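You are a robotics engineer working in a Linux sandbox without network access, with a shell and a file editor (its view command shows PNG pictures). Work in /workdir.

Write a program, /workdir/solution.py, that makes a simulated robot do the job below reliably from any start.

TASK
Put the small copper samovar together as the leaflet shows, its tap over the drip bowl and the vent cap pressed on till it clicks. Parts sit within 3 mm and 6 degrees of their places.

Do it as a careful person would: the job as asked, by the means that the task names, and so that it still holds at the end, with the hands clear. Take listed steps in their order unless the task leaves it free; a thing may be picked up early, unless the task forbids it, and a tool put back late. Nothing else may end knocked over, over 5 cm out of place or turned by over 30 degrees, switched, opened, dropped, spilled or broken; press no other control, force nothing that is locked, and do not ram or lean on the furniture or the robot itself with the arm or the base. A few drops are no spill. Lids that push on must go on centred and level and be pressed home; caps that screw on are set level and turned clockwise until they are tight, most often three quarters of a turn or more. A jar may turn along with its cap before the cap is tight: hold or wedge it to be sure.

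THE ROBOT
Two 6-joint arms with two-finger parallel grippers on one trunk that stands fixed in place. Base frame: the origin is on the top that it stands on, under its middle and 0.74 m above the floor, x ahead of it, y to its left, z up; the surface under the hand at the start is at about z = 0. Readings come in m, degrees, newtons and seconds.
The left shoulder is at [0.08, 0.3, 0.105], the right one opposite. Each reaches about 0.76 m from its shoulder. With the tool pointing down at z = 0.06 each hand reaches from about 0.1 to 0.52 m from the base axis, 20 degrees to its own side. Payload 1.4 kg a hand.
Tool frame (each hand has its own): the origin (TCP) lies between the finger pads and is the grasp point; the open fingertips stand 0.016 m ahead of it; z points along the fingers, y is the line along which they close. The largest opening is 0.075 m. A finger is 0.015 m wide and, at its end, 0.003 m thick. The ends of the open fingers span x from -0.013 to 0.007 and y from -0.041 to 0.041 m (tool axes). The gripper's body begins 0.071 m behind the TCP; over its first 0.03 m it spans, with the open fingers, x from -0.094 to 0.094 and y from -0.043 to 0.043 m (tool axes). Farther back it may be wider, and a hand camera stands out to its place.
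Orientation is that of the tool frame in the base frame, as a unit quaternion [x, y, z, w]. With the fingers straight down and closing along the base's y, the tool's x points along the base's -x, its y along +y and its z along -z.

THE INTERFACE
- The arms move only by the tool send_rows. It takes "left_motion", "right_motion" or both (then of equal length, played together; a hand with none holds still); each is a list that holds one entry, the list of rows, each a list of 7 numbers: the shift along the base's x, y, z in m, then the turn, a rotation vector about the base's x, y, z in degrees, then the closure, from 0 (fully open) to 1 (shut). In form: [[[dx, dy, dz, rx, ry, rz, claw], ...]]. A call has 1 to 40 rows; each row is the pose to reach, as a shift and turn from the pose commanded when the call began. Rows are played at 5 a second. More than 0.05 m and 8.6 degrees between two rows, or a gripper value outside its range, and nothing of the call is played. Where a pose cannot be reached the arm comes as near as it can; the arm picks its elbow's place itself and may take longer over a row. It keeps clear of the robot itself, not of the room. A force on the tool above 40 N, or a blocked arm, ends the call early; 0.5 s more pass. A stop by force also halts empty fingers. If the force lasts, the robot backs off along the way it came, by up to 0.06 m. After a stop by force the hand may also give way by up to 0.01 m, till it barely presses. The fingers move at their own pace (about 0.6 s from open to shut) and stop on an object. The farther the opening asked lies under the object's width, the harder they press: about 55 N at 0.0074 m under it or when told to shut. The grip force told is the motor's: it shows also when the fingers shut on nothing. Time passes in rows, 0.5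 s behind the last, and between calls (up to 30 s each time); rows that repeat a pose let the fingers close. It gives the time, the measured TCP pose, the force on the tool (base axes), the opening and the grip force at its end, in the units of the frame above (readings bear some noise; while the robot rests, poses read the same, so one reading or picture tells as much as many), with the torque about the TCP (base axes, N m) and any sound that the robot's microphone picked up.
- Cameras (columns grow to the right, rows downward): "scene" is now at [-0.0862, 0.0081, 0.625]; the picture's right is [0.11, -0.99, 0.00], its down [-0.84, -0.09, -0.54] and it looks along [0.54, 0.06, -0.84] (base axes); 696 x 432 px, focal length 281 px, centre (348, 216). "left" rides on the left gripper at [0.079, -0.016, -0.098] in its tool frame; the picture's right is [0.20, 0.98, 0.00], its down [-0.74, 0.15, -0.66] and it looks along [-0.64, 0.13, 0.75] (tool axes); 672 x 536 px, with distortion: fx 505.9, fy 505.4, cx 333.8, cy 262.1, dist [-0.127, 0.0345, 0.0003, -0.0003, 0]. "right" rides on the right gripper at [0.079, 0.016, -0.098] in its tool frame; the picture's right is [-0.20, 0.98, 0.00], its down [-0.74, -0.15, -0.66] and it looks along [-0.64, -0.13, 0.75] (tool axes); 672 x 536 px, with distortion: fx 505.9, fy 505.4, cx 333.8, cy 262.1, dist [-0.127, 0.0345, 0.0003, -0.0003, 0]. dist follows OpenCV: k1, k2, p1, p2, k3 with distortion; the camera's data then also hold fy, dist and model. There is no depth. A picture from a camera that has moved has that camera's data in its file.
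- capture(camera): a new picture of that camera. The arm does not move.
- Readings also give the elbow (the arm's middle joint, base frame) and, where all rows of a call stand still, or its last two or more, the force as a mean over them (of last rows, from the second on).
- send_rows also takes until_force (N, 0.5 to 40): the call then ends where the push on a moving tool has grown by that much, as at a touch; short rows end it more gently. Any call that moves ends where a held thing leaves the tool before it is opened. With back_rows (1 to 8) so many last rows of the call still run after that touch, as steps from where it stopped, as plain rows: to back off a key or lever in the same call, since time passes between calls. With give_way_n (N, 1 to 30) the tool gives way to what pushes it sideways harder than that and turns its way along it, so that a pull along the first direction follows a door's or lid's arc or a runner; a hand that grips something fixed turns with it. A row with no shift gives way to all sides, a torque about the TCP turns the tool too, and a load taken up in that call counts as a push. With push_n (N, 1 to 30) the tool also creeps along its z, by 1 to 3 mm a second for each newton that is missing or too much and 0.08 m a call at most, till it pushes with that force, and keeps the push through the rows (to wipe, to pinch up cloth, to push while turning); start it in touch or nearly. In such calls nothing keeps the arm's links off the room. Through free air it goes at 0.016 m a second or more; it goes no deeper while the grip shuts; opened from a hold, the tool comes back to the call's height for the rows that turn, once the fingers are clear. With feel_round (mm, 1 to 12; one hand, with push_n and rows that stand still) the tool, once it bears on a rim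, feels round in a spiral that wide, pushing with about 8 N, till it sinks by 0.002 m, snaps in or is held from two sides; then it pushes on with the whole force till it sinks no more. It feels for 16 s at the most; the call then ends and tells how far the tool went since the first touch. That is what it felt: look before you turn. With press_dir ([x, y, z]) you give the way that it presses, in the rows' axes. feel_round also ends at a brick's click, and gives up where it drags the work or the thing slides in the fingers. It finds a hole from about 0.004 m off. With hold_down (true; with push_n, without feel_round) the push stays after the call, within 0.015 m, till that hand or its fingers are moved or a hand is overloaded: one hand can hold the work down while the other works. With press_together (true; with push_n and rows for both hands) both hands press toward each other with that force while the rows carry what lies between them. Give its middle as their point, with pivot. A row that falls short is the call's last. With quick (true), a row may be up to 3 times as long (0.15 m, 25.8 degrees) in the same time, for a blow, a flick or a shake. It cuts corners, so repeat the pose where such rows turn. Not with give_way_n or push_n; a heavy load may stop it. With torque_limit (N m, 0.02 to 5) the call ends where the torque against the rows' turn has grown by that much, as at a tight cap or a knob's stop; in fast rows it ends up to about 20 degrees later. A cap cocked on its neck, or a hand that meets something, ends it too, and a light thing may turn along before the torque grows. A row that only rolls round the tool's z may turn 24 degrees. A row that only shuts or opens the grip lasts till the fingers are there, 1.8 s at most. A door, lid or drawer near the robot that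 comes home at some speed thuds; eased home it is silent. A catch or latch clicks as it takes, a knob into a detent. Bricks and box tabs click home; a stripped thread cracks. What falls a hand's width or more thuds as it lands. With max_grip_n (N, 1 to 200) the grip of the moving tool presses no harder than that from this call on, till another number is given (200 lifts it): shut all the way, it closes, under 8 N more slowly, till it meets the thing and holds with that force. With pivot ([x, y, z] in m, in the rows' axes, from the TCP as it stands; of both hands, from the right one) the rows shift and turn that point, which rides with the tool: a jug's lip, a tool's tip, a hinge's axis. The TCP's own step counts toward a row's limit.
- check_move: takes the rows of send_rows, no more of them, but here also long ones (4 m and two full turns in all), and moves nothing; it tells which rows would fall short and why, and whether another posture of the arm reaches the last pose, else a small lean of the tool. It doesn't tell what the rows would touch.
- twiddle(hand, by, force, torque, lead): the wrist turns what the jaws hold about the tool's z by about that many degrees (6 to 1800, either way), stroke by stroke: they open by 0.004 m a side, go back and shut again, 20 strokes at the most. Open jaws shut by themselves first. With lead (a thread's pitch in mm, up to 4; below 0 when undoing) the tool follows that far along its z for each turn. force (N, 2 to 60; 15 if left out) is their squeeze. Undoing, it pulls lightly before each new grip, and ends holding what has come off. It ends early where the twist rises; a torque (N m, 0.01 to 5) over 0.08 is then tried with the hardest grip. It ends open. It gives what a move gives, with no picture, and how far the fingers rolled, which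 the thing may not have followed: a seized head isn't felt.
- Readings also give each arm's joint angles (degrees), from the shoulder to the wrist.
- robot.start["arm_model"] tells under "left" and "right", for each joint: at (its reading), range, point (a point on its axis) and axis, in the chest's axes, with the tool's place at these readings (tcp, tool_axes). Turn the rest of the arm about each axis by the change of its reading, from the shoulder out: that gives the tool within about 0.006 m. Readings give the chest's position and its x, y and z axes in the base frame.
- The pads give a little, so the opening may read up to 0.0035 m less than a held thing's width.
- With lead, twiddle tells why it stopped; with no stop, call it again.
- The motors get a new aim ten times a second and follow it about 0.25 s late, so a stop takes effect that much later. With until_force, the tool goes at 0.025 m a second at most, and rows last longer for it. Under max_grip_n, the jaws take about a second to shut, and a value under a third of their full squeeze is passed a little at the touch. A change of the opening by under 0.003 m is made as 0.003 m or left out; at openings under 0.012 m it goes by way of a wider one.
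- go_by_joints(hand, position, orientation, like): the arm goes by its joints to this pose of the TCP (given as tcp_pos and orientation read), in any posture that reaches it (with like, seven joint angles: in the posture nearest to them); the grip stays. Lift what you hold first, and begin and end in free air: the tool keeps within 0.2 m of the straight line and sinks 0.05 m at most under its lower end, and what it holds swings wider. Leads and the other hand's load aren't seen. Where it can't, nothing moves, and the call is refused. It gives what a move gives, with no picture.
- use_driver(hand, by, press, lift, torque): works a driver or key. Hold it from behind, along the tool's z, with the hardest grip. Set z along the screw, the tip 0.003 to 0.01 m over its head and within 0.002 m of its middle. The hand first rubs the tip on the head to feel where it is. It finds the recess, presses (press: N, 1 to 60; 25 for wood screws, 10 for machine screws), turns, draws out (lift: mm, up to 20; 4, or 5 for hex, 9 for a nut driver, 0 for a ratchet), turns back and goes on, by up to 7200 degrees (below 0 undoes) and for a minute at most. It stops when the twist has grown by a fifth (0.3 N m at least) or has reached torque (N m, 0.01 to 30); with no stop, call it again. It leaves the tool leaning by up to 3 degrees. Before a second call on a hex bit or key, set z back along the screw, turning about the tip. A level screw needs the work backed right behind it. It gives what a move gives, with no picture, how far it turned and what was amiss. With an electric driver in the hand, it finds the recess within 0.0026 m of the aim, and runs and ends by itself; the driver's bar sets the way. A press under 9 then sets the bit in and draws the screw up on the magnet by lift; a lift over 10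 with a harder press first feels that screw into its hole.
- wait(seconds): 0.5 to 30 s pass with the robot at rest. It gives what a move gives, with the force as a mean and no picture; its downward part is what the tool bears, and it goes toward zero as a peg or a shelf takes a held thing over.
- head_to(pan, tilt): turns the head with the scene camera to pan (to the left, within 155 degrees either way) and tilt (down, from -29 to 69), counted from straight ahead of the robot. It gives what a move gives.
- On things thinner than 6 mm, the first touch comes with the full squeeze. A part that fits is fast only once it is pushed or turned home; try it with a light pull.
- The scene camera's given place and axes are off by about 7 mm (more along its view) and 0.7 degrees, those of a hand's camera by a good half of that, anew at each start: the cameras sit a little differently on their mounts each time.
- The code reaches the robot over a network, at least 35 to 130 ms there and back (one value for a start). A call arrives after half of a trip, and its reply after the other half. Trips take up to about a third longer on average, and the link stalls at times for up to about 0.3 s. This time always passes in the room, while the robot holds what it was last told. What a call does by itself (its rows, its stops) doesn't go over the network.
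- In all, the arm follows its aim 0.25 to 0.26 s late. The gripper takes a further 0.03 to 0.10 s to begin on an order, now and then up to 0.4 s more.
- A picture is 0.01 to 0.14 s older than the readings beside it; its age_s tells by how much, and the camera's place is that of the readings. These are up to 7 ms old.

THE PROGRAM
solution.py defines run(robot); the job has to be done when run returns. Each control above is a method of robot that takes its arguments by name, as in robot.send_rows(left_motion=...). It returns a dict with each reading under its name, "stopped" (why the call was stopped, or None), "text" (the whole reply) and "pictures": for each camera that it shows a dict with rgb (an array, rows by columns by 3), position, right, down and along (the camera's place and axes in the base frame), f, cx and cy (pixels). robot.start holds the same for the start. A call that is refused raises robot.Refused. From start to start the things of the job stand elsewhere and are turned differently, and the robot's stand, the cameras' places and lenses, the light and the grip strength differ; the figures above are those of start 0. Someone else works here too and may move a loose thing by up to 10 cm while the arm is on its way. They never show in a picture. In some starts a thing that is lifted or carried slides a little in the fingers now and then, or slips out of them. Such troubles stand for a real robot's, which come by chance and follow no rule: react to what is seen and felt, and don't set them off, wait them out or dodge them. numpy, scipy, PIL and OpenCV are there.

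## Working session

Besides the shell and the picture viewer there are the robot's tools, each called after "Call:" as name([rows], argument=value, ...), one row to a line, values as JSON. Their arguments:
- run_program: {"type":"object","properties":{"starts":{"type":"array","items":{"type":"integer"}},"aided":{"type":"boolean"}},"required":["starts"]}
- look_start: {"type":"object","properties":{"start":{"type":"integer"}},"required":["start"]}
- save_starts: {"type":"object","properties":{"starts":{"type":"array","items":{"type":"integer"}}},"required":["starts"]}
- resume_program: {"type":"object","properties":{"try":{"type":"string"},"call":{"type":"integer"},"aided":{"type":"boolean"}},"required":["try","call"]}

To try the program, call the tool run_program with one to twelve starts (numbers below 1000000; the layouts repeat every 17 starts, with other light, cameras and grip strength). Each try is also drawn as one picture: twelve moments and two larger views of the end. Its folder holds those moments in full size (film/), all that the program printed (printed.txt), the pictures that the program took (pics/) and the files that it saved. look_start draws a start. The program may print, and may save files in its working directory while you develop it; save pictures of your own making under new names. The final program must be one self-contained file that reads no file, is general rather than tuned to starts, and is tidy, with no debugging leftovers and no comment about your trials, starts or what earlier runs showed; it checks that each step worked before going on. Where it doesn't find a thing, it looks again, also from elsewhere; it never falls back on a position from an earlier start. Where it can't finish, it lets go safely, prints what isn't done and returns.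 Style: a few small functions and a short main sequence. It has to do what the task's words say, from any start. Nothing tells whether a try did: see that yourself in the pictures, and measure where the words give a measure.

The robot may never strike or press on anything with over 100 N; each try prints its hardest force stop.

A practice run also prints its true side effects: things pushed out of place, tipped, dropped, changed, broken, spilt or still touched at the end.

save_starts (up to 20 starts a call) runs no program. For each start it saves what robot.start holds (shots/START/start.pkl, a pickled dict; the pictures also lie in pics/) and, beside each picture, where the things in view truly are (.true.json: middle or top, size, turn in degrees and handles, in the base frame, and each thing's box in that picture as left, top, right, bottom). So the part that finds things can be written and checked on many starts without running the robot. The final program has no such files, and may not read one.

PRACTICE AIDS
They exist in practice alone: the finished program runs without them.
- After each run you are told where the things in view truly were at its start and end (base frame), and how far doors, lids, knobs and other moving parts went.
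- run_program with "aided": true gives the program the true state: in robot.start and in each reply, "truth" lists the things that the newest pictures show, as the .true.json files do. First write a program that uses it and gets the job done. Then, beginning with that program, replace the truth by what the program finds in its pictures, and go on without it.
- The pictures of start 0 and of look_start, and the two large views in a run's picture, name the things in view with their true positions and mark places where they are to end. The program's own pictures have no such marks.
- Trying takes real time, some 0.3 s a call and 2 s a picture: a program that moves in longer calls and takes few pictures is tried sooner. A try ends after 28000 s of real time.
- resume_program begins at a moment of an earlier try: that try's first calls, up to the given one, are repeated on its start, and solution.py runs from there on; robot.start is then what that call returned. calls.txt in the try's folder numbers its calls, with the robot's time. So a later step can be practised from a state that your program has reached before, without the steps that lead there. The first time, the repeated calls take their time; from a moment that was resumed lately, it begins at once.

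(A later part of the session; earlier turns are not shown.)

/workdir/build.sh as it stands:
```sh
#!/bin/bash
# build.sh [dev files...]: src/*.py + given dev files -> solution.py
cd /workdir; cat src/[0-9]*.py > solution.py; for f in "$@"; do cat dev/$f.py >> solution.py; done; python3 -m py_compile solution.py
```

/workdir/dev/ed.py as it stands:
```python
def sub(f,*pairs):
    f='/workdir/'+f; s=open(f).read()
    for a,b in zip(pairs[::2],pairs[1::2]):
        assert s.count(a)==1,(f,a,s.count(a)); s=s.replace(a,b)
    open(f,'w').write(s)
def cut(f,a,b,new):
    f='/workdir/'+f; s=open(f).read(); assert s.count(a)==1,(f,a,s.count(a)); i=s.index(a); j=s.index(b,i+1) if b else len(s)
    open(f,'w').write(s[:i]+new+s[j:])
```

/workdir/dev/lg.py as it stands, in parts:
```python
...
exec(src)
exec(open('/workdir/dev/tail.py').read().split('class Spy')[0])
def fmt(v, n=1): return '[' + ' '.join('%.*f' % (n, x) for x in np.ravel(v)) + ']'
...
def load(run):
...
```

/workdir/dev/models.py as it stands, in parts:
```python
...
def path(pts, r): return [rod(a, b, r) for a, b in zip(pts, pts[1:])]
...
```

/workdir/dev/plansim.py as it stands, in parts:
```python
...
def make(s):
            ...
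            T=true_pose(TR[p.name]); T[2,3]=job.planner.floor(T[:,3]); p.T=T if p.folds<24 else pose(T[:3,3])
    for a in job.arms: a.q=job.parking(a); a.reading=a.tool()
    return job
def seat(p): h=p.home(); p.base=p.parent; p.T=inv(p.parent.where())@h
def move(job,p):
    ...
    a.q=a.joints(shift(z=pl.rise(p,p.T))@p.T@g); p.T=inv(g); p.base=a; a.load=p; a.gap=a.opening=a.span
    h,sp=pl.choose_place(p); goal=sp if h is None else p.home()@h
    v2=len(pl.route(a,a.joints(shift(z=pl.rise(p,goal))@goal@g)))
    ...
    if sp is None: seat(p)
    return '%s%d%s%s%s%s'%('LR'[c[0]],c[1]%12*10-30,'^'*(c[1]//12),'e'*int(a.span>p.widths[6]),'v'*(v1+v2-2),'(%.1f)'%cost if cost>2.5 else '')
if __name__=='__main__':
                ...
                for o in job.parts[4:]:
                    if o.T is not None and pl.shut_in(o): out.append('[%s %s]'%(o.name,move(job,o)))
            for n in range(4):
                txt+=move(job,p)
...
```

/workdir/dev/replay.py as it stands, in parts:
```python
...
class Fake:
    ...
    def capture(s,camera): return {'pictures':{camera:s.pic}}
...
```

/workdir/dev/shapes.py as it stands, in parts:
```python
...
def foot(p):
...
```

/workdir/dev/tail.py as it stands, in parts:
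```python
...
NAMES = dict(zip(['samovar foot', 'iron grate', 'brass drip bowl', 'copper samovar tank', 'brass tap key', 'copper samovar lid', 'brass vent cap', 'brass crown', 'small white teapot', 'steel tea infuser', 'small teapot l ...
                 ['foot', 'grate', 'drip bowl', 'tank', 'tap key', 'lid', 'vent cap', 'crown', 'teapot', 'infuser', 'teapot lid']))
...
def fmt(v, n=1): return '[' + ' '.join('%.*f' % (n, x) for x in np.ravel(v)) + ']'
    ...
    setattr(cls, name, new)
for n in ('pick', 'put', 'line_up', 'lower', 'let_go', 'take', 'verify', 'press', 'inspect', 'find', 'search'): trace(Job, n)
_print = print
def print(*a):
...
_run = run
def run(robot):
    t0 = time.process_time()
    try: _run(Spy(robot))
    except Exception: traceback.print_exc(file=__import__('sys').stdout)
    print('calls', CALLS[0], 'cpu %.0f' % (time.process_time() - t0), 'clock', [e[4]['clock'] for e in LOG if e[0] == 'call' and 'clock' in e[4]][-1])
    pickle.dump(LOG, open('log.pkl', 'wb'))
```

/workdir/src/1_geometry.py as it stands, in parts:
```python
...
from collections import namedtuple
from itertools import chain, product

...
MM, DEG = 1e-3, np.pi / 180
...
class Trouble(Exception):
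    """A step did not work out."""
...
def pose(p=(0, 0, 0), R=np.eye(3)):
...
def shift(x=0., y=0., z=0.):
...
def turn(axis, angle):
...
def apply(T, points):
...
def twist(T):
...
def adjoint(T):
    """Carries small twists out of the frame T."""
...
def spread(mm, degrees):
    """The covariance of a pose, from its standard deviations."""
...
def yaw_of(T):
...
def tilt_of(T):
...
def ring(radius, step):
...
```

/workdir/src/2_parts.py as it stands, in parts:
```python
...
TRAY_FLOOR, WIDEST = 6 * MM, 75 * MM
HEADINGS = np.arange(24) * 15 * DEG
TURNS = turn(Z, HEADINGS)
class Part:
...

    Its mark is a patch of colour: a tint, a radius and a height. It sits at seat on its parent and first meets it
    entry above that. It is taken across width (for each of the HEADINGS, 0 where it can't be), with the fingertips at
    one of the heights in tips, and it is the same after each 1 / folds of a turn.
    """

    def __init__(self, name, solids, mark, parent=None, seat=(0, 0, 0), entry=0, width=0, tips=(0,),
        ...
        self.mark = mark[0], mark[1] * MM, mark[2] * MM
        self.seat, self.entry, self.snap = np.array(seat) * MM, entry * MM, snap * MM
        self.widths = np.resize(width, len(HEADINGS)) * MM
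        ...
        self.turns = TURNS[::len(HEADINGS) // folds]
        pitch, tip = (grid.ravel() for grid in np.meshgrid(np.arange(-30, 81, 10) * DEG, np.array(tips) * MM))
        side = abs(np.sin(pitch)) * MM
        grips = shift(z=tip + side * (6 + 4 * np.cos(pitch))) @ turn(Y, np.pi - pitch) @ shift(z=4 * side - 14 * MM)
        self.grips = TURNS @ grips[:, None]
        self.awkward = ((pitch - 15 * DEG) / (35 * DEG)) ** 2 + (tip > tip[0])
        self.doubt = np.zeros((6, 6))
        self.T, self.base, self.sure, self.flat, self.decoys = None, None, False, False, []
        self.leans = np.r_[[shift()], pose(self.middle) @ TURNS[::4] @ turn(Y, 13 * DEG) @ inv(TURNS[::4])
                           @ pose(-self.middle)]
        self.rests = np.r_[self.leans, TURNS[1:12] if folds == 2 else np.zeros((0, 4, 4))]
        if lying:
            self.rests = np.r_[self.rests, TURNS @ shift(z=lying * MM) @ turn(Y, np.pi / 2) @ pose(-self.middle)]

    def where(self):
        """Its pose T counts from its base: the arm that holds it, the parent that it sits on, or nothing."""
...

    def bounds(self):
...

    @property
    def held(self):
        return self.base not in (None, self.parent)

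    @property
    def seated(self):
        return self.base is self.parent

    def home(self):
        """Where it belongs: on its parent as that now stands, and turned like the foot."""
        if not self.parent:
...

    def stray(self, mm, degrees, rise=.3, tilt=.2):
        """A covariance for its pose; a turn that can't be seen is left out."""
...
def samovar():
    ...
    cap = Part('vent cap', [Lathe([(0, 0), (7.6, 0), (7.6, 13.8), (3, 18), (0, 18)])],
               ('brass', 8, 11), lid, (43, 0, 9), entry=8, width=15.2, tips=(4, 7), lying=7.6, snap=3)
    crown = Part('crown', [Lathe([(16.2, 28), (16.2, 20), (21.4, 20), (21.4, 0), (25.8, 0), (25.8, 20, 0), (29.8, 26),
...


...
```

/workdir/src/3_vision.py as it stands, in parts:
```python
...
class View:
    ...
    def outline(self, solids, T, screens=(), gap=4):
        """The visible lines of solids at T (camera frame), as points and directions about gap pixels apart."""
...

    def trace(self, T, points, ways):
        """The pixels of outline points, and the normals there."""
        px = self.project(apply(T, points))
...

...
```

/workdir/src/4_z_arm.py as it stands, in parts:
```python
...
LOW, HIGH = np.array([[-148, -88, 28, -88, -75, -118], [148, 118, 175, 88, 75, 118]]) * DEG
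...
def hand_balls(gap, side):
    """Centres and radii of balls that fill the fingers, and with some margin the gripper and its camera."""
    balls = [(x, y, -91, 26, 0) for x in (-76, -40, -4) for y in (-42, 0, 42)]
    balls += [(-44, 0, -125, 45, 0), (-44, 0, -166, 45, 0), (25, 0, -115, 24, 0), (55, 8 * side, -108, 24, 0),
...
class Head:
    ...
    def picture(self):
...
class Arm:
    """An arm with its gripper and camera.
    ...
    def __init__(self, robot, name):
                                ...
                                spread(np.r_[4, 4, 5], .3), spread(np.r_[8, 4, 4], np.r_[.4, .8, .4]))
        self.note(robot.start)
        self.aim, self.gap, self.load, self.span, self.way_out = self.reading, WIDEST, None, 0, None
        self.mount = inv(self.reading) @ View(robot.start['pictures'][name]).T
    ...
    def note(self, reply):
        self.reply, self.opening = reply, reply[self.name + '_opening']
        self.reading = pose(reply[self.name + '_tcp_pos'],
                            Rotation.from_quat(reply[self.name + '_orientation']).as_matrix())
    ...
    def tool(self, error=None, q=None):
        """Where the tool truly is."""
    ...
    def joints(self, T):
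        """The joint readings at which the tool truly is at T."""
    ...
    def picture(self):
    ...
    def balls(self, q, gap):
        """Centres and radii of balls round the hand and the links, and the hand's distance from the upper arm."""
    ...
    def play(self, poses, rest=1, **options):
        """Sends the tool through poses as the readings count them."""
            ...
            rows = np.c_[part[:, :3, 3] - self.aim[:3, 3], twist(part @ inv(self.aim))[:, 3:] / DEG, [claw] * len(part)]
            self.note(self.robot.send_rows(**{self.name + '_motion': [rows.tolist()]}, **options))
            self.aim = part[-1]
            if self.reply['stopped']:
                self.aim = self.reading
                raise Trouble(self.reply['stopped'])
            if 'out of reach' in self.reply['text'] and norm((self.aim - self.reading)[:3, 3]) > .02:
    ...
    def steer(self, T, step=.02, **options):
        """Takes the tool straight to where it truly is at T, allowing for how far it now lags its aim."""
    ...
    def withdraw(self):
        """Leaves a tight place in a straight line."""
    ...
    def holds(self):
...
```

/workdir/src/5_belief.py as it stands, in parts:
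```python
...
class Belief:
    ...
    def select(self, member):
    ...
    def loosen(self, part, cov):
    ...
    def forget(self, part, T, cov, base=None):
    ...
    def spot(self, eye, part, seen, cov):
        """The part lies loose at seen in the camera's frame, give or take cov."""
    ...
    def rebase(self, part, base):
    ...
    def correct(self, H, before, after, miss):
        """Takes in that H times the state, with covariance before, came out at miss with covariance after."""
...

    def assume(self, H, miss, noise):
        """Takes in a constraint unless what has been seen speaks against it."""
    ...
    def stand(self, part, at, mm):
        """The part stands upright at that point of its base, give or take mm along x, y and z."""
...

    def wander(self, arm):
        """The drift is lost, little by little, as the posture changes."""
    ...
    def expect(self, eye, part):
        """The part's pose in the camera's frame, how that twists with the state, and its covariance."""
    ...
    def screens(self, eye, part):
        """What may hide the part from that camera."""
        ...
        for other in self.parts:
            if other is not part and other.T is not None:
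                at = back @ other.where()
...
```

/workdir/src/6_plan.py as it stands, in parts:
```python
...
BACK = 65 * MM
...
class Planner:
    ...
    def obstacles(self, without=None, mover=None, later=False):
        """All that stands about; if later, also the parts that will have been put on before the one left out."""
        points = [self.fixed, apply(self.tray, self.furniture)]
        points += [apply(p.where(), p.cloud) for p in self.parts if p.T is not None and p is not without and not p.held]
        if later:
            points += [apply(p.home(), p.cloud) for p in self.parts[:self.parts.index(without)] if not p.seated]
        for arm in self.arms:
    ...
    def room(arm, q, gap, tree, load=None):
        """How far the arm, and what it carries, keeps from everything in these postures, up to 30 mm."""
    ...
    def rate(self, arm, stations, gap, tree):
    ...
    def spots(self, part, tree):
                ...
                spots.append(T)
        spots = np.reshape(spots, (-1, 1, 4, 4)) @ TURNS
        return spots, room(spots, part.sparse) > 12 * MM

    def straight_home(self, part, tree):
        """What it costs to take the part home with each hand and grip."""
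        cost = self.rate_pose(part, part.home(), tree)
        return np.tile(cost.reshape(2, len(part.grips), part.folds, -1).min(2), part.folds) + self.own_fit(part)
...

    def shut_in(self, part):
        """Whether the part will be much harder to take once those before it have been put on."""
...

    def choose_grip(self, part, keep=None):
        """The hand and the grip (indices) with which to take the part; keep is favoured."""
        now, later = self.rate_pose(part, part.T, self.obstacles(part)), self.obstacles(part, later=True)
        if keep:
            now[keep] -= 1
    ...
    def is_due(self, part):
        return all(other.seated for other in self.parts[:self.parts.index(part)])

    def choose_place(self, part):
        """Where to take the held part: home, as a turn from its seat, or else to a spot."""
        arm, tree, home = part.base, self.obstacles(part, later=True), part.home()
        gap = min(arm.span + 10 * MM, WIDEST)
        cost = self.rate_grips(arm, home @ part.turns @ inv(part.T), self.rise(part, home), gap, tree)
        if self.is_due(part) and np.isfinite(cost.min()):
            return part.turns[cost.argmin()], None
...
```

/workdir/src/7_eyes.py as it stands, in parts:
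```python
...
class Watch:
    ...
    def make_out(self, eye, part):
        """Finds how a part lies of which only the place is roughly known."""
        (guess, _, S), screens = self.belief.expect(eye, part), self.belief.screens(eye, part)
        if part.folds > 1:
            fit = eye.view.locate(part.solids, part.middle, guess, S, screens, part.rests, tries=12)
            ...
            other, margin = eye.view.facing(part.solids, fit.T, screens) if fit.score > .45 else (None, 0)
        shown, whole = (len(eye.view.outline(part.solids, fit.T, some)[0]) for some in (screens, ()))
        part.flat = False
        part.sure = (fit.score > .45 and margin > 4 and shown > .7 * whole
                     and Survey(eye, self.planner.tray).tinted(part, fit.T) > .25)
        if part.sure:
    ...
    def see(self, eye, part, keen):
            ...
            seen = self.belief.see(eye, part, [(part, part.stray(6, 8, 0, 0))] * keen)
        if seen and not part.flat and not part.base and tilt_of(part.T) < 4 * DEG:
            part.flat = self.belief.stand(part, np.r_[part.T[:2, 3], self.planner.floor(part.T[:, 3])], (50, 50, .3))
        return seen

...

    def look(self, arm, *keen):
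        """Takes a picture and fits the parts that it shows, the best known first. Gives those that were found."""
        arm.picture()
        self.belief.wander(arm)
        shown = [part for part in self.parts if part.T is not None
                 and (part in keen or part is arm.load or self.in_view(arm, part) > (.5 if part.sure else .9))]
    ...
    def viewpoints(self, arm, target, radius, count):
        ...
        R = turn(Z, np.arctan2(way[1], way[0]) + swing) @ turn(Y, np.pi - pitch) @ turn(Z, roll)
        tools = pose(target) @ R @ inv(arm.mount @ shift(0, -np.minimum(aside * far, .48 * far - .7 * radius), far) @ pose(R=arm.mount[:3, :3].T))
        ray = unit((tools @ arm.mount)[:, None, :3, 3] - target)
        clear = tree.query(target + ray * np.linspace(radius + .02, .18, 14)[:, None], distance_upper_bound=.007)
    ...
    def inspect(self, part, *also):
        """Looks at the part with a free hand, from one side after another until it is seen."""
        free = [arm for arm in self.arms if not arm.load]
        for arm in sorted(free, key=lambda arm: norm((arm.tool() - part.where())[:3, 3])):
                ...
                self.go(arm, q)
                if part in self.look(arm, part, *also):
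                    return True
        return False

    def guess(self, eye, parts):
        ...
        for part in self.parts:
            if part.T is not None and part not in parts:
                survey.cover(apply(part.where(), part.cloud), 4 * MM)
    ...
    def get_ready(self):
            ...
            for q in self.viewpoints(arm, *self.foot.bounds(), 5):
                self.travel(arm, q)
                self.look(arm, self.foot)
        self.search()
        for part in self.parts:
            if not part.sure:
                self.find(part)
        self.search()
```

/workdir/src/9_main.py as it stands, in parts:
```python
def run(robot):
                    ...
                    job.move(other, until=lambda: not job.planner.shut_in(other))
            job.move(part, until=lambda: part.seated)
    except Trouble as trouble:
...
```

```bash
cd /workdir/dev; export OMP_NUM_THREADS=1; cp -r ../src /tmp/src_ctx5; cat > /tmp/e.py <<'E'
import sys; sys.path.insert(0,'/workdir/dev')
from ed import *
sub('src/2_parts.py',
"""    entry above that. It is taken across width (for each of the HEADINGS, 0 where it can't be), with the fingertips at
    one of the heights in tips, and it is the same after each 1 / folds of a turn.
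""","""    entry above that; from there it may still have to snap down. It is taken across width (for each of the HEADINGS,
    0 where it can't be), with the fingertips at one of the heights in tips. It is the same after each 1 / folds of a
    turn, and if it can lie on its side, its axis is then lying high.
""",
"""        pitch, tip = (grid.ravel() for grid in np.meshgrid(np.arange(-30, 81, 10) * DEG, np.array(tips) * MM))
""","""        pitches = np.arange(-80, 131, 10) if lying else np.arange(-30, 81, 10)
        pitch, tip = (grid.ravel() for grid in np.meshgrid(pitches * DEG, np.array(tips) * MM))
""",
"""        self.doubt = np.zeros((6, 6))
""","""        self.failed, self.doubt = np.zeros((2, *self.grips.shape[:2])), np.zeros((6, 6))
""",
"""        self.rests = np.r_[self.leans, TURNS[1:12] if folds == 2 else np.zeros((0, 4, 4))]
        if lying:
            self.rests = np.r_[self.rests, TURNS @ shift(z=lying * MM) @ turn(Y, np.pi / 2) @ pose(-self.middle)]
""","""        self.sides = TURNS[:24 * (lying > 0)] @ shift(z=lying * MM) @ turn(Y, np.pi / 2) @ pose(-self.middle)
        self.rests = np.r_[self.leans, TURNS[1:12 * (folds == 2)], self.sides]
""",
"""    def home(self):
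""","""    @property
    def done(self):
        return self.seated and not self.snap

    def home(self):
""",
"lid, (43, 0, 9), entry=8,","lid, (43, 0, 12), entry=5,")
sub('src/4_z_arm.py',
"balls = [(x, y, -91, 26, 0) for","balls = [(x, y, -91, 31, 0) for",
"""        self.note(robot.start)
""","""        self.sounds = ''
        self.note(robot.start)
""",
"""        self.reading = pose(reply""","""        self.sounds += str(reply.get('heard') or '')
        self.reading = pose(reply""",
"""            self.note(self.robot.send_rows(**{self.name + '_motion': [rows.tolist()]}, **options))
""","""            try:
                self.note(self.robot.send_rows(**{self.name + '_motion': [rows.tolist()]}, **options))
            except self.robot.Refused as refusal:
                raise Trouble(refusal)
""")
sub('src/6_plan.py',
"""        points += [apply(p.where(), p.cloud) for p in self.parts if p.T is not None and p is not without and not p.held]
""","""        points += [apply(p.where(), p.cloud) for p in self.parts
                   if p.T is not None and not any(q and (q is without or q.held) for q in (p, p.seated and p.parent))]
""",
"""        spots = np.reshape(spots, (-1, 1, 4, 4)) @ TURNS
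        return spots, room(spots, part.sparse) > 12 * MM
""","""        spots = np.reshape(spots, (-1, 1, 4, 4))
        if tilt_of(part.where()) > 45 * DEG:
            spots = np.r_[spots, (spots[:6] @ part.sides[::3]).reshape(-1, 1, 4, 4)]
        steady = (tilt_of(spots) < 1) | (np.arange(len(TURNS)) % (len(TURNS) // part.folds) == 0)
        return spots @ TURNS, steady & (room(spots @ TURNS, part.sparse) > 12 * MM)
""",
"""        now, later = self.rate_pose(part, part.T, self.obstacles(part)), self.obstacles(part, later=True)
""","""        now, later = self.rate_pose(part, part.T, self.obstacles(part)) + part.failed, self.obstacles(part, later=True)
""",
"""        return all(other.seated for other in self.parts[:self.parts.index(part)])
""","""        return all(other.done for other in self.parts[:self.parts.index(part)])
""",
"""    def choose_place(self, part):
        \"\"\"Where to take the held part: home, as a turn from its seat, or else to a spot.\"\"\"
""","""    def choose_push(self, part):
        \"\"\"The hand, and its pose from the part's home, with which the ends of the shut fingers rest on the part.\"\"\"
        heading, pitch = (grid.ravel() for grid in np.meshgrid(np.arange(-45, 46, 5) * DEG, np.arange(10, 41, 5) * DEG))
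        pushes = pose(2 * part.middle) @ turn(Z, heading) @ turn(Y, np.pi - pitch) @ shift(-4 * MM, 0, -13 * MM)
        stations = (part.home() @ pushes)[:, None] @ shift(z=-BACK * np.array([0, .3, .6, 1]))
        cost = np.array([self.rate(arm, stations, 0., self.obstacles(part)) for arm in self.arms])
        cost += (heading ** 2 + pitch ** 2) / (20 * DEG) ** 2
        if np.isinf(cost.min()):
            raise Trouble(f'no hand can press on the {part.name}')
        hand, push = np.unravel_index(cost.argmin(), cost.shape)
        return self.arms[hand], pushes[push]

    def choose_place(self, part, anywhere):
        \"\"\"Where to take the held part: home, as a turn from its seat, or else to a spot.\"\"\"
""",
"if self.is_due(part) and np.isfinite(cost.min()):","if self.is_due(part) and np.isfinite(cost.min()) and not anywhere:")
sub('src/7_eyes.py',
"""        (guess, _, S), screens = self.belief.expect(eye, part), self.belief.screens(eye, part)
""","""        (guess, _, S), screens = self.belief.expect(eye, part), self.belief.screens(eye, part)
""",
"""        shown, whole = (len(eye.view.outline(part.solids, fit.T, some)[0]) for some in (screens, ()))
""","",
"""        part.sure = (fit.score > .45 and margin > 4 and shown > .7 * whole
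""","""        part.sure = (fit.score > .45 and margin > 4 and eye.view.share(part.solids, fit.T, screens) > .7
""",
"""    def look(self, arm, *keen):
""","""    def in_sight(self, arm, part):
        \"\"\"Whether enough of the part should show in the hand's last picture.\"\"\"
        return arm.view.share(part.solids, self.belief.expect(arm, part)[0], self.belief.screens(arm, part)) > .6

    def look(self, arm, *keen):
""",
"""        \"\"\"Looks at the part with a free hand, from one side after another until it is seen.\"\"\"
""","""        \"\"\"Looks at the part with a free hand, from one side after another until it is seen. Gives all then seen.\"\"\"
""",
"""                if part in self.look(arm, part, *also):
                    return True
        return False
""","""                if part in (seen := self.look(arm, part, *also)):
                    return seen
        return []
""",
"""        tools = pose(target) @ R @ inv(arm.mount @ shift(0, -np.minimum(aside * far, .48 * far - .7 * radius), far) @ pose(R=arm.mount[:3, :3].T))
""","""        aimed = arm.mount @ shift(0, -np.minimum(aside * far, .48 * far - .7 * radius), far)
        tools = pose(target) @ R @ pose(-aimed[:, :3, 3])
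""")
sub('src/3_vision.py',
"""    def trace(self, T, points, ways):
""","""    def share(self, solids, T, screens):
        \"\"\"How much of the outline the screens leave in view.\"\"\"
        return len(self.outline(solids, T, screens)[0]) / max(len(self.outline(solids, T)[0]), 1)

    def trace(self, T, points, ways):
""")
E
python3 /tmp/e.py
cat > ../src/8_job.py <<'E'
# ---------------------------------------------------------------- taking and putting

def apart(A, B):
    """How far two poses are apart, with a radian counted as 0.1 m."""
    return norm(twist(inv(A) @ B) * np.r_[1, 1, 1, .1, .1, .1])


class Job(Watch):
    def approach(self, part):
        """Brings a hand before the part, looking again until the part is where the grip was planned for."""
        choice = self.planner.choose_grip(part)
        for _ in range(4):
            arm, grip, planned = self.arms[choice[0]], part.grips[choice[1:]], part.where()
            arm.withdraw()
            arm.gap, arm.span = part.gaps[choice[2]], part.widths[choice[2]]
            self.travel(arm, arm.joints(planned @ grip @ shift(z=-BACK)))
            if part not in self.look(arm, part):
                self.find(part)
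            before, choice = choice, self.planner.choose_grip(part, keep=choice)
            if choice == before and apart(arm.tool(), part.where() @ grip @ shift(z=-BACK)) < .02:
                part.failed[choice[0], :, (choice[2] + np.arange(-1, 2)) % len(HEADINGS)] += 1.5
                return arm, grip
        raise Trouble(f'the {part.name} does not stay where it was seen')

    def pick(self, part):
        arm, grip = self.approach(part)
        arm.way_out, planned = arm.tool(), part.where()
        arm.steer(part.where() @ grip @ shift(z=-28 * MM))
        if part not in self.look(arm, part) and self.in_sight(arm, part) or apart(planned, part.where()) > .012:
            raise Trouble(f'the {part.name} is not where it was')
        arm.steer(part.where() @ grip @ shift(z=-8 * MM), step=.01)
        for _ in range(3):
            miss = (part.where() @ grip - arm.tool())[:3, 3]
            if norm(miss) > .9 * MM:
                arm.move(miss, step=.01)
        arm.grip(0)
        if not arm.holds():
            raise Trouble(f'the fingers missed the {part.name}')
        arm.way_out = shift(z=self.planner.rise(part, part.where())) @ arm.tool()
        self.take(arm, part)
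        arm.withdraw()
        self.check_held(part)
        part.failed[:] = 0

    def take(self, arm, part):
        """The pads draw the part's axis to their middle."""
        self.belief.rebase(part, arm)
        arm.load, part.flat = part, False
        pads = adjoint(inv(part.T) @ shift(z=8 * MM))
        self.belief.loosen(part, pads @ spread(np.r_[.7, 2, .7], np.r_[2, 1.5, 1]) @ pads.T + part.stray(0, 2, 0, 0))
        z = apply(inv(part.T), np.array([0, 0, 8 * MM]))[0, 2]
        points = np.array([[0, 0, z], [0, 0, z + .02]] + [[0, .02, z]] * int(arm.span < .01))
        across = part.T[1, :3] + 0 * points
        self.belief.assume(np.c_[across, np.cross(points, across)] @ self.belief.select(part),
                           -apply(part.T, points)[:, 1], np.eye(len(points)) * (.2 * MM) ** 2)

    def check_held(self, part, *under):
        """Looks how the part lies in the fingers, and over what. What that hand can't see, the other one looks at."""
        seen = self.look(part.base, part, *under)
        if not {part, *under} <= set(seen):
            seen += self.inspect(part, *under)
            self.park()
        if part not in seen:
            raise Trouble(f'the {part.name} does not show in the fingers')
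        if under and not any(other.seated for other in seen):
            part.base.withdraw()
            self.search()
            raise Trouble('the samovar is not where it was')

    @staticmethod
    def hover(arm, miss):
        """Moves the hand until miss gives nothing sideways and little downward."""
        for _ in range(5):
            if norm(miss()[:2]) > .5 * MM or miss()[2] < -2 * MM:
                arm.move(miss() * [1, 1, miss()[2] < 0], step=.01)

    def line_up(self, part, goal, entry, *under):
        """Brings the held part down to just over the place that goal gives."""
        arm, held = part.base, part.T
        self.look(arm, part, *under)
        if apart(held, part.T) > .008:
            raise Trouble(f'the {part.name} has slid in the fingers')
        arm.way_out = arm.tool()
        arm.steer(shift(z=entry + 13 * MM) @ goal() @ inv(part.T), step=.01)
        self.check_held(part, *under)
        arm.steer(shift(z=entry + 7 * MM) @ goal() @ inv(part.T), step=.01)
        self.hover(arm, lambda: (shift(z=entry + 3 * MM) @ goal() - part.where())[:3, 3])

    def lower(self, part, goal):
        """Lets the part straight down to the goal, or till it bears on something. Gives how far it is left above."""
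        arm, blocked = part.base, 0
        while blocked < 4 * MM and (miss := (goal - part.where())[:3, 3])[2] < -.3 * MM:
            step = np.clip(-miss[2], 2 * MM, 5 * MM)
            arm.move(np.r_[.6 * miss[:2], -step], step=.003)
            blocked = max(0, blocked + step + miss[2] - (goal - part.where())[2, 3])
        return (part.where() - goal)[2, 3]

    def let_go(self, arm, home):
        """Opens the fingers and draws them back. A part let go at home is seated, until a picture tells otherwise."""
        part, arm.load = arm.load, None
        self.belief.rebase(part, part.parent if home else None)
        if home:
            self.belief.forget(part, pose(part.seat) @ turn(Z, yaw_of(part.T)), part.stray(.6, 2, .3, .3), part.parent)
            self.belief.loosen(self.foot, self.foot.stray(.5, .2, 0, 0))
        else:
            self.belief.loosen(part, part.stray(1.5, 2, 2, 2))
        arm.way_out = arm.tool() @ shift(z=-BACK)
        arm.grip(min(arm.span + 10 * MM, WIDEST))
        arm.withdraw()

    def put(self, part, anywhere=False):
        """Takes the held part home, or if this grip can't, to a spot from which another can."""
        arm, (turned, spot) = part.base, self.planner.choose_place(part, anywhere)
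        home = spot is None

        def goal():
            """Aims a hair short, as leaning fingers leave a part a little ahead."""
            T = part.home() @ turned if home else spot
            return pose((T @ inv(part.T))[:3, 2] * [-MM, -MM, 0]) @ T

        self.travel(arm, arm.joints(shift(z=self.planner.rise(part, goal())) @ goal() @ inv(part.T)))
        self.line_up(part, goal, part.entry * home, *[part.parent] * home)
        arm.sounds = ''
        if self.lower(part, goal()) > 3.5 * MM and home:
            raise Trouble(f'the {part.name} met something on the way in')
        self.let_go(arm, home)
        if home:
            self.verify(arm, part)
        elif part not in self.look(arm, part):
            self.find(part)

    def press(self, part):
        """Pushes on the part with the shut fingers, down and a little toward the foot's middle, till it snaps."""
        arm, push = self.planner.choose_push(part)
        arm.withdraw()
        arm.gap, arm.sounds = 0, ''
        self.travel(arm, arm.joints(part.home() @ push @ shift(z=-BACK)))
        self.look(arm, part, part.parent)
        arm.way_out = arm.tool()
        arm.steer(shift(z=15 * MM) @ part.home() @ push)
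        self.look(arm, part, part.parent)
        touch, inward, aims = part.home() @ push, -part.home()[:3, 0], []
        self.hover(arm, lambda: (shift(z=4 * MM) @ touch - arm.tool())[:3, 3])
        while ((depth := (touch - arm.tool())[2, 3]) < 9 * MM and len(aims) < 24 and 'snap' not in arm.sounds
               and arm.reply[arm.name + '_contact_force'][2] < 36):
            aims.append(arm.aim)
            arm.steer(pose(.2 * inward * max(depth + 3 * MM, 0) - [0, 0, depth + 3 * MM]) @ touch)
        arm.play(aims[::-1] or [arm.aim])
        arm.withdraw()
        self.verify(arm, part)

    @staticmethod
    def misfit(part):
        """How far the part is off its place, as a share of what the job allows."""
        miss = min((twist(inv(part.home() @ other) @ part.where()) for other in part.turns), key=lambda m: abs(m[5]))
        return max(norm(miss[:3]) / (3 * MM), norm(miss[3:5]) / (4 * DEG),
                   abs(miss[5]) / (6 * DEG) * (part.folds < len(HEADINGS)))

    def verify(self, arm, part):
        """Looks whether the part sits on its place; if not, it counts as loose again."""
        if part.snap and 'snap' in arm.sounds:
            part.seat[2], part.snap = part.seat[2] - part.snap, 0
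            return self.belief.forget(part, pose(part.seat), part.stray(.2, 0, .2, .2), part.parent)
        seen = part in self.look(arm, part)
        if not seen or self.in_view(arm, part) < .8 or self.misfit(part) > .5:
            seen = self.inspect(part)
        part.flat = bool(seen) and self.misfit(part) < .75
        if not part.flat:
            self.belief.rebase(part, None)
            raise Trouble(f'the {part.name} does not sit on its place')

    def recover(self):
        """Gets the hands out of tight places after a mishap."""
        for arm in self.arms:
            if arm.load and not arm.holds():
                self.lose(arm.load)
                arm.load = None
            if not arm.load and arm.gap == 0 and arm.opening > 3 * MM:
                arm.grip(min(arm.span + 13 * MM, WIDEST))
            arm.withdraw()

    def move(self, part, until):
        """Picks and puts the part until the condition holds, trying again after mishaps."""
        for _ in range(12):
            try:
                self.recover()
                if part.T is None:
                    self.find(part)
                if not part.held and until():
                    return
                if part.seated:
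                    self.press(part)
                else:
                    if not part.held:
                        self.pick(part)
                    self.put(part)
            except Trouble as trouble:
                print(f'Trying again: {trouble}.')
        raise Trouble(f'the {part.name} could not be put in its place')


E
sed -i 's/until=lambda: part.seated/until=lambda: part.done/' ../src/9_main.py
python3 - <<'E'
from ed import *
sub('dev/plansim.py',"h,sp=pl.choose_place(p)","h,sp=pl.choose_place(p,False)","def seat(p): h=p.home();","def seat(p): p.snap=0; h=p.home();",
"c[1]%12*10-30,'^'*(c[1]//12)","(c[1]%22*10-80 if len(p.sides) else c[1]%12*10-30),'^'*(c[1]//(22 if len(p.sides) else 12))",
"    for a in job.arms: a.q=","    if s==16: job.parts[6].T=shift(.571,-.073)@job.parts[6].sides[0]\n    for a in job.arms: a.q=",
"            for n in range(4):","            for n in range(5):")
E
cd ..; ./build.sh tail; cd dev; (python3 plansim.py 16,14,0,1,2,3,4,5 > /tmp/p1 2>&1 &  python3 plansim.py 6,7,8,9,10,11,12,13,15 > /tmp/p2 2>&1; wait); cut -c1-200 /tmp/p1 /tmp/p2
```

```text
16 grate:L20v drip :? [tap key R40] tank:L30v key:R30vv lid:R40vvv cap: FAIL(no grip reaches the vent cap) crown:R50v teapot:L40vvv infuser:L40vv lid:L50vv 62s
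14 grate:L20v bowl:L20 [vent cap L20] tank:L20L30v key:R30 lid:R50vvv cap:L30v crown:R40v teapot:L40vvv infuser:L40v lid:R50v 54s
0 grate:L10 bowl:L0 tank:L-30vvv(2.5) key:R40evv lid:R40vvv cap:R30vvL30vvv crown:R40v teapot:R50vv infuser:L40v lid:L40vv 46s
1 grate:L20 bowl:L20v tank:L20vvR30 key:R20v lid:R40vvvv cap:R30vv crown:R30vv teapot:R40v infuser:L40v lid:L40vvv 32s
2 grate:R30^v bowl:L20 tank:L30vv key:L30v lid:R-30vv cap:R20^vvv crown:R30v teapot:R20R40v infuser:R40vvv lid:L40vvvv 30s
3 grate:R20v bowl:R20 tank:R40 tap k:? lid:R30vv cap:R20^vv crown:R30vvv teapot:R20vR40vv infuser:R40vv lid:R40v(3.8) 24s
4 grate:L20v bowl:R20 tank:L30v key:R30vv lid:R30vvvv cap:L30vvvv crown:R30v teapot:R20R40v infuser:L40vv lid:R40v 29s
5 grate:L20vv bowl:L20 tank:L30vv key:R20v lid:R40vvvv cap:R30vvv crown:R30vv teapot:R20R40v infuser:R50vvv lid:L40vvv 32s
6 grate:L20 bowl:L20vvv tank:L30vv key:L20 lid:R30vv cap:R30v crown:R30vv teapot:R40v infuser:L40vv lid:L40vv 19s
7 grate:L20v bowl:L20vvv tank:L40vvv key:R30vv lid:R30vvvv cap:R30 crown:R30vv teapot:L30vvvvL40v infuser:L40v lid:L40vvv 25s
8 grate:L20v bowl:L20vv tank:L30v key:R30 lid:R30vvv cap:L30vvvv crown:R30v teapot:R40v infuser:L40v lid:R40vv 19s
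9 grate:L20 bowl:L10 [tap key R30] tank:L30v key:R20v lid:R30vvv cap:R30vv crown:R30v teapot:R40v infuser:R50vv lid:L40vvvv 42s
10 grate:R20v bowl:L10 [vent cap L10v] tank:L30vv key:R30vv lid:R30vvv cap:L20^v crown:R30v teapot:L40vvvv infuser:R50vvv lid:L50vvv 48s
11 grate:L20 bowl:L20 [vent cap L30v] tank:L30v key:R30vv lid:R30vvv cap:L30vv crown:R30v teapot:R40v infuser:R50vvv lid:L40vv 44s
12 grate:L20v bowl:L10 tank:L30vv key:R30v lid:R50vvv cap:L20v crown:R40v teapot:L40vvv infuser:R50vvL40vvv lid:R50v 32s
13 grate:L20 bowl:L20 tank:L30vv key:R30v lid:R40vvv cap:L30vvv crown:R40v teapot:L50vvv infuser:R40vvL40vvvv lid:L40v 34s
15 grate:L20 bowl:L20 tank:L20L30v key:R-30vvvL20vvv lid:R20L30vvvvv cap:L40vvv crown:R40 teapot:L20vvvL40vv infuser:L40vvv lid:R50v 67s
```

```bash
cd /workdir/dev; export OMP_NUM_THREADS=1; cat > /tmp/t.py <<'E'
import sys; sys.path.insert(0,'/workdir/dev')
from plansim import *
job=make(16); pl=job.planner
print('tray',pl.tray[:3,3])
for p in job.parts[1:6]: seat(p)
cap=job.parts[6]; tree=pl.obstacles(cap)
print(np.round(cap.T,3))
fit=pl.own_fit(cap)
for a in job.arms:
    tools=cap.T@cap.grips
    q=a.joints(tools); slack=np.minimum(q-LOW,HIGH-q).min(-1)
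    for g in range(len(cap.grips)):
        for h in range(24):
            if slack[g,h]>2*DEG:
                c,r,_=a.balls(q[g,h],cap.gaps[h]); d=tree.query(c)[0]-r; f=c[:,2]-r
                if min(d.min(),f.min())>-.004: print(a.name[0],g%22*10-80,g//22,h*15,'slack %.0f'%(slack[g,h]/DEG),'room %.1f floor %.1f'%(d.min()/MM,f.min()/MM),'ball',d.argmin(),fmt(c[d.argmin()]/MM,0),'fit %.1f'%fit[g,h])
print(pl.rate_pose(cap,cap.T,tree).min())
t=time.time(); r,sp,rest=pl.by_spots(cap,tree); print(time.time()-t,r.min((0,2)).round(1),rest.min(1).round(1))
E
python3 /tmp/t.py
```

```text
tray [0.38 0.11 0.  ]
[[ 0.     0.     1.     0.562]
 [ 0.     1.     0.    -0.073]
 [-1.     0.     0.     0.008]
 [ 0.     0.     0.     1.   ]]
l 130 0 345 slack 24 room 4.7 floor -2.9 ball 52 [551 -51 19] fit 11.1
l 130 1 345 slack 23 room 6.9 floor -2.9 ball 14 [577 -58 4] fit 12.1
r 110 0 15 slack 19 room -1.9 floor -2.7 ball 54 [587 -64 54] fit 7.7
r 120 0 0 slack 29 room 1.5 floor 1.0 ball 54 [579 -52 53] fit 9.3
r 120 0 15 slack 43 room -2.1 floor -2.9 ball 63 [581 -113 62] fit 9.3
r 120 0 345 slack 7 room 0.1 floor -2.9 ball 62 [581 -33 62] fit 9.3
r 130 0 0 slack 49 room 8.7 floor 1.0 ball 52 [551 -55 24] fit 11.1
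r 130 0 15 slack 59 room 4.9 floor -2.9 ball 53 [551 -95 19] fit 11.1
r 130 0 345 slack 37 room 4.7 floor -2.9 ball 52 [551 -51 19] fit 11.1
r 110 1 15 slack 17 room -3.3 floor -2.7 ball 0 [610 -145 114] fit 8.7
r 120 1 0 slack 27 room -1.5 floor 1.0 ball 54 [582 -52 53] fit 10.3
r 120 1 345 slack 4 room -1.2 floor -2.9 ball 62 [584 -33 62] fit 10.3
r 130 1 0 slack 48 room 6.7 floor 1.0 ball 14 [577 -57 8] fit 12.1
r 130 1 15 slack 58 room 7.0 floor -2.9 ball 63 [572 -113 63] fit 12.1
r 130 1 345 slack 36 room 6.9 floor -2.9 ball 14 [577 -58 4] fit 12.1
inf
30.308940887451172 [ inf  inf  inf  inf 14.7 13.5 12.7 12.1 11.5 11.2 11.1 11.3 11.6  inf
  inf  inf  inf  inf  inf  inf  inf  inf  inf  inf  inf  inf 15.7 14.5
 13.7 13.1 12.5 12.2 12.1 12.3 12.6 13.4  inf  inf  inf  inf  inf  inf
  inf  inf] [  11.5   10.5   10.7   18.5   10.5   10.8   10.6   11.1   10.7   11.5
   11.3   20.7   14.3   11.2   11.    18.3   10.6   17.6   10.5   10.7
 1000.  1000.  1000.  1000.     inf 1000.  1000.  1000.  1000.  1000.
    inf 1000.  1000.  1000.  1000.  1000.  1000.  1000.  1000.  1000.
 1000.  1000.  1000.  1000.  1000.  1000.     inf 1000.  1000.  1000.
 1000.  1000.  1000.  1000.  1000.  1000.  1000.  1000.     inf 1000.
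    inf 1000.  1000.  1000.  1000.  1000.  1000.  1000. ]
```

```bash
cd /workdir/dev; export OMP_NUM_THREADS=1; cat > /tmp/e.py <<'E'
import sys; sys.path.insert(0,'/workdir/dev')
from ed import *
sub('src/2_parts.py',
"""        side = abs(np.sin(pitch)) * MM
        grips = shift(z=tip + side * (6 + 4 * np.cos(pitch))) @ turn(Y, np.pi - pitch) @ shift(z=4 * side - 14 * MM)
        self.grips = TURNS @ grips[:, None]
""","""        beyond = 4 * MM * abs(np.sin(pitch)) ** (4 if lying else 1)
        grips = shift(z=tip + 6 * MM * abs(np.sin(pitch)) + beyond * np.cos(pitch)) @ turn(Y, np.pi - pitch)
        self.grips = TURNS @ grips[:, None] @ shift(z=beyond - 14 * MM)[:, None]
""",
"self.seat, self.entry, self.snap = np.array(seat) * MM, entry * MM, snap * MM","self.seat, self.entry, self.snap, self.lying = np.array(seat) * MM, entry * MM, snap * MM, lying * MM",
"shift(z=lying * MM) @ turn(Y","shift(z=self.lying) @ turn(Y")
cut('src/5_belief.py',"    def assume(self, H, miss, noise):","    def wander",'''    def assume(self, part, points, axis, level, mm):
        """Those points of the part lie at that level along an axis of its base, unless the pictures speak against it."""
        across = part.T[axis, :3] + 0 * points
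        H, miss = np.c_[across, np.cross(points, across)] @ self.select(part), level - apply(part.T, points)[:, axis]
        S = H @ self.cov @ H.T + np.eye(len(points)) * (mm * MM) ** 2
        if fits := miss @ inv(S) @ miss < 25:
            self.correct(H, S, 0 * S, miss)
        return fits

''')
sub('src/7_eyes.py',
"""        if seen and not part.flat and not part.base and tilt_of(part.T) < 4 * DEG:
            part.flat = self.belief.stand(part, np.r_[part.T[:2, 3], self.planner.floor(part.T[:, 3])], (50, 50, .3))
""","""        if seen and not part.flat and not part.base:
            floor = self.planner.floor(part.T[:, 3])
            if tilt_of(part.T) < 4 * DEG:
                part.flat = self.belief.assume(part, .1 * ring(0, 1), Z, floor, .8)
            elif tilt_of(part.T) > 60 * DEG:
                self.belief.assume(part, part.middle[None], Z, floor + part.lying, .5)
""")
sub('src/8_job.py',
"""        points = np.array([[0, 0, z], [0, 0, z + .02]] + [[0, .02, z]] * int(arm.span < .01))
        across = part.T[1, :3] + 0 * points
        self.belief.assume(np.c_[across, np.cross(points, across)] @ self.belief.select(part),
                           -apply(part.T, points)[:, 1], np.eye(len(points)) * (.2 * MM) ** 2)
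""","""        self.belief.assume(part, np.array([[0, 0, z], [0, 0, z + .02]] + [[0, .02, z]] * int(arm.span < .01)), Y, 0, .2)
""")
sub('src/6_plan.py',"spots = np.r_[spots, (spots[:6] @ part.sides[::3]).reshape(-1, 1, 4, 4)]","spots = np.r_[spots[:10], (spots[:4] @ part.sides[::3]).reshape(-1, 1, 4, 4)]")
E
python3 /tmp/e.py; python3 /tmp/t.py | tail -14;  python3 plansim.py 16
```

```text
r 120 1 15 slack 42 room -3.7 floor -1.9 ball 63 [584 -113 63] fit 10.3
r 120 1 345 slack 3 room -1.2 floor -1.9 ball 62 [584 -33 63] fit 10.3
r 130 1 0 slack 48 room 7.0 floor 2.3 ball 14 [577 -57 10] fit 12.1
r 130 1 15 slack 58 room 7.4 floor -1.6 ball 63 [572 -114 64] fit 12.1
r 130 1 345 slack 36 room 6.7 floor -1.6 ball 14 [577 -57 5] fit 12.1
3.80861277247268
20.845176458358765 [30.  28.4 27.  25.8 15.  13.5 12.7 12.1 11.5 11.2 11.2 11.3 11.6 24.2
 24.2 24.9 25.9 27.1 28.  29.4 31.  33.  30.9 29.3 28.  26.8 15.7 14.5
 13.7 13.1 12.5 12.2 12.1 12.3 12.6 13.4 25.2 25.9 26.9 28.2 29.  30.4
 32.  33.9] [  11.5   10.5   10.7   18.5   10.6   10.8   10.6   11.1   10.7   11.6
 1000.  1000.  1000.  1000.     inf 1000.    22.5   21.2 1000.  1000.
    inf 1000.  1000.    22.    23.4 1000.  1000.  1000.  1000.    25.7
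 1000.    21.8 1000.  1000.  1000.  1000.     inf 1000.  1000.    21.7
   22.6 1000. ]
16 grate:L20v drip :? [tap key R40] tank:L30v key:R30vv lid:R40vvv cap:R120vvv(4.1)R50^vvvv crown:R50v teapot:L40vvv infuser:L40vv lid:L50vv 100s
```

```bash
cd /workdir/dev; export OMP_NUM_THREADS=1; cat > /tmp/e.py <<'E'
import sys; sys.path.insert(0,'/workdir/dev')
from ed import *
sub('src/1_geometry.py',"from itertools import","from contextlib import suppress\nfrom itertools import")
sub('src/2_parts.py',
"self.awkward = ((pitch - 15 * DEG) / (35 * DEG)) ** 2 + (tip > tip[0])","self.awkward = np.minimum(((pitch - 15 * DEG) / (35 * DEG)) ** 2, 4) + (tip > tip[0])",
"self.T, self.base, self.sure, self.flat, self.decoys = None, None, False, False, []","self.T, self.base, self.sure, self.flat, self.fast, self.decoys = None, None, False, False, False, []",
"""    @property
    def held(self):
""","""    @property
    def known(self):
        return self.T is not None and (not self.fast or self.parent.known)

    @property
    def held(self):
""")
sub('src/5_belief.py',"if other is not part and other.T is not None:","if other is not part and other.known:")
sub('src/6_plan.py',"""        points += [apply(p.where(), p.cloud) for p in self.parts
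                   if p.T is not None and not any(q and (q is without or q.held) for q in (p, p.seated and p.parent))]
""","""        gone = [p for p in self.parts if p is without or p.held or not p.known]
        points += [apply(p.where(), p.cloud) for p in self.parts if (p.parent if p.fast else p) not in gone]
""")
cut('src/6_plan.py',"    def shut_in(self, part):","    def choose_grip",'''    def in_the_way(self, part, due):
        """Whether the part lies loose on the samovar, or will be much harder to take once a wide part is on."""
        if part.seated or norm((part.T - part.home())[:3, 3]) < 15 * MM:
            return not part.seated
        if due.radius < .08:
            return False
        now, later = ((self.rate_pose(part, part.T, self.obstacles(part, later=later)) + self.own_fit(part)).min()
                      for later in (False, True))
        return later > now + 2

''')
sub('src/7_eyes.py',"shown = [part for part in self.parts if part.T is not None","shown = [part for part in self.parts if part.known",
"if part.T is not None and part not in parts:","if part.known and part not in parts:",
"""                self.travel(arm, q)
                self.look(arm, self.foot)
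""","""                with suppress(Trouble):
                    self.travel(arm, q)
                    self.look(arm, self.foot)
""","""            if not part.sure:
                self.find(part)
        self.search()
""","""            if not part.sure:
                with suppress(Trouble):
                    self.find(part)
        self.search()
""")
sub('src/8_job.py',"            part.seat[2], part.snap = part.seat[2] - part.snap, 0\n","            part.seat[2], part.snap, part.fast, part.flat = part.seat[2] - part.snap, 0, True, True\n",
"""could not be put in its place')

""","""could not be put in its place')

    def assemble(self):
        for i, part in enumerate(self.parts):
            if not part.done:
                for other in self.parts[:i:-1]:
                    if other.known:
                        self.move(other, until=lambda: not self.planner.in_the_way(other, part))
                self.move(part, until=lambda: part.done)

    def audit(self):
        \"\"\"Looks the samovar over with both hands. What is off its place counts as loose, with all that sits over it.\"\"\"
        for arm, part in product(self.arms, (self.parts[3], self.parts[-3])):
            for q in self.viewpoints(arm, *part.bounds(), 1):
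                with suppress(Trouble):
                    self.travel(arm, q)
                    self.look(arm, *[other for other in self.parts if self.in_view(arm, other) > .5])
        for i, part in enumerate(self.parts):
            if part.parent and part.seated and self.misfit(part) > 1:
                for other in [part] if part.seat[:2].any() else self.parts[:i - 1:-1]:
                    if not other.fast:
                        self.belief.rebase(other, None)
                        other.flat = False

    def finish(self):
        \"\"\"Sets down what is still held, and gets the hands clear.\"\"\"
        with suppress(Trouble):
            self.recover()
        for arm in self.arms:
            with suppress(Trouble):
                if arm.load:
                    self.put(arm.load, anywhere=True)
            with suppress(Trouble):
                if arm.load:
                    self.lower(arm.load, shift(*arm.load.where()[:2, 3]))
                    self.let_go(arm, False)
        with suppress(Trouble):
            self.park()

""")
open('/workdir/src/9_main.py','w').write('''def run(robot):
    job = Job(robot)
    try:
        job.get_ready()
        for _ in range(3):
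            if not all(part.done for part in job.parts):
                job.assemble()
                job.audit()
    except Trouble as trouble:
        print(f'Stopped: {trouble}.')
    job.finish()
    left = [part.name for part in job.parts if not part.done]
    print(f"Not in place: {', '.join(left)}." if left else 'The samovar is put together.')
''')
sub('dev/plansim.py',"pl.shut_in(o)","pl.in_the_way(o,p)")
sub('dev/tail.py',"'find', 'search'):","'find', 'search', 'audit'):")
E
python3 /tmp/e.py; grep -n "in_view" ../src/*.py | cut -c1-160
```

```text
../src/7_eyes.py:71:    def in_view(arm, part):
../src/7_eyes.py:84:                 and (part in keen or part is arm.load or self.in_view(arm, part) > (.5 if part.sure else .9))]
../src/8_job.py:162:        if not seen or self.in_view(arm, part) < .8 or self.misfit(part) > .5:
../src/8_job.py:212:                    self.look(arm, *[other for other in self.parts if self.in_view(arm, other) > .5])
```

```bash
cd /workdir/dev; export OMP_NUM_THREADS=1; python3 - <<'E'
from ed import *
sub('src/8_job.py',"self.look(arm, *[other for other in self.parts if self.in_view(arm, other) > .5])","self.look(arm, *[p for p in self.parts if p.folds < len(HEADINGS) and self.in_view(arm, p) > .5])")
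E
cat > peek.py <<'E'

_press2, _steer2 = Job.press, Arm.steer
def press2(self, part):
    def steer(arm, *a, **k):
        _steer2(arm, *a, **k); arm.robot.capture(camera=arm.name)
    Arm.steer = steer
    try: return _press2(self, part)
    finally: Arm.steer = _steer2
Job.press = press2
E
cat > pr.py <<'E'
from lg import *
for d in sorted(sum([glob.glob('/workdir/runs/%s*'%a) for a in sys.argv[1:]],[])):
    if not glob.glob(d+'/**/log.pkl',recursive=True): continue
    L=load(d); on=False; rows=[]; cap=None
    for e in L:
        if e[0]=='note' and e[2]=='>press': on=True; rows=[]; top=None; done=False
        if not on: continue
        if e[0]=='call' and e[4].get('heard'): rows.append(e[4]['heard'].upper())
        if e[0]=='call' and e[2]=='capture' and os.environ.get('V'): rows.append('{%s}'%' '.join('%s%d'%(NAMES[t['name']][:4],t['tilt']) for t in e[4].get('truth',[]) if NAMES.get(t['name']) in ('foot','tank','lid','vent cap')))
        if e[0]=='note' and e[2]=='see' and e[3]['part']=='vent cap': top=apply(e[3]['where'],np.array([0,0,.018]))[0]
        if e[0]=='note' and e[2]=='play' and top is not None:
            t=e[3]['tool']; m=(apply(t,np.array([.004,0,.013]))[0]-top)/MM
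            if m[2]<5 and not done: rows.append('%.1f/%.0f'%(-m[2],e[3]['force'][2])+(fmt(m[:2],0) if os.environ.get('V') else '')); last=t
            if 'SNAP' in rows: done=True
        if e[0]=='note' and e[2]=='>verify': on=False; print(d.split('/')[-1],e[1],'pitch %.0f head %.0f'%(180-tilt_of(last)/DEG,np.arctan2(last[1,2],last[0,2])/DEG),*rows)
E
cd ..; ./build.sh tail peek
```

```text
(no output)
```

Call:
run_program(starts=[31], aided=true)

```text
start 31: the program ran to its end; ended at 658 s after 397 calls; force stops 0; side effects: none; picture: runs/020_start31/film.png
truly, at the start (base frame, m): iron grate middle [0.148, 0.013, 0.012], turned 93.0 degrees; brass drip bowl middle [0.267, 0.358, 0.019], turned -149.0 degrees; copper samovar tank middle [0.431, 0.417, 0.07], turned 168.0 degrees; brass tap key middle [0.202, -0.002, 0.022], turned -98.0 degrees; copper samovar lid middle [0.46, -0.03, 0.02], turned -90.0 degrees; brass crown middle [0.47, -0.15, 0.024], turned -90.0 degrees; small white teapot middle [0.345, -0.105, 0.034], turned -90.0 degrees; steel tea infuser middle [0.185, 0.146, 0.02], turned 26.0 degrees; small teapot lid middle [0.45, -0.271, 0.013], turned -152.0 degrees; brass vent cap middle [0.374, 0.2, 0.015], turned 173.0 degrees; samovar foot middle [0.36, 0.11, 0.028], turned -90.0 degrees; green tray middle [0.38, 0.11, 0.01], turned -90.0 degrees; samovar leaflet middle [0.699, 0.114, 0.193], turned -88.0 degrees
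truly, at the end (base frame, m): brass drip bowl middle [0.292, 0.11, 0.024], turned 152.0 degrees; copper samovar tank middle [0.374, 0.11, 0.104], turned -89.0 degrees; brass tap key middle [0.316, 0.109, 0.094], turned -89.0 degrees; copper samovar lid middle [0.401, 0.11, 0.138], turned -90.0 degrees; brass crown middle [0.4, 0.111, 0.166], turned -60.0 degrees; small white teapot middle [0.399, 0.111, 0.204], turned -90.0 degrees; steel tea infuser middle [0.399, 0.112, 0.222], turned 86.0 degrees; small teapot lid middle [0.399, 0.112, 0.248], turned -108.0 degrees; brass vent cap middle [0.444, 0.11, 0.143], turned 143.0 degrees
397 The samovar is put together.
397 calls 397 cpu 158 clock 658.3
```

```bash
cd /workdir/dev; export OMP_NUM_THREADS=1; V=1 python3 pr.py 020 | fold -w 200; python3 rep.py 020
```

```text
020_start31 282 pitch 26 head -6 {tank0 lid0 vent0 foot0} {tank0 lid0 vent0 foot0} {tank0 lid0 vent0 foot0} -3.2/4[0 0] {tank0 lid0 vent1 foot0} -2.3/6[0 1] {tank0 lid0 vent1 foot0} -1.5/8[2 -1] {tank
1 lid1 vent1 foot0} -0.9/3[2 -1] {tank1 lid1 vent2 foot0} 0.1/11[5 -2] {tank3 lid3 vent3 foot0} 0.8/7[5 -3] {tank4 lid4 vent3 foot0} 1.9/12[4 -1] {tank4 lid4 vent1 foot0} SNAP 3.1/16[2 -2] {tank4 lid4
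 vent4 foot0} {tank0 lid0 vent0 foot0}
020_start31 L14 calls 397 regrips {'vent cap': 2, 'tank': 2} 278:snap(vent cap) 
     397:The samovar is put together.
```

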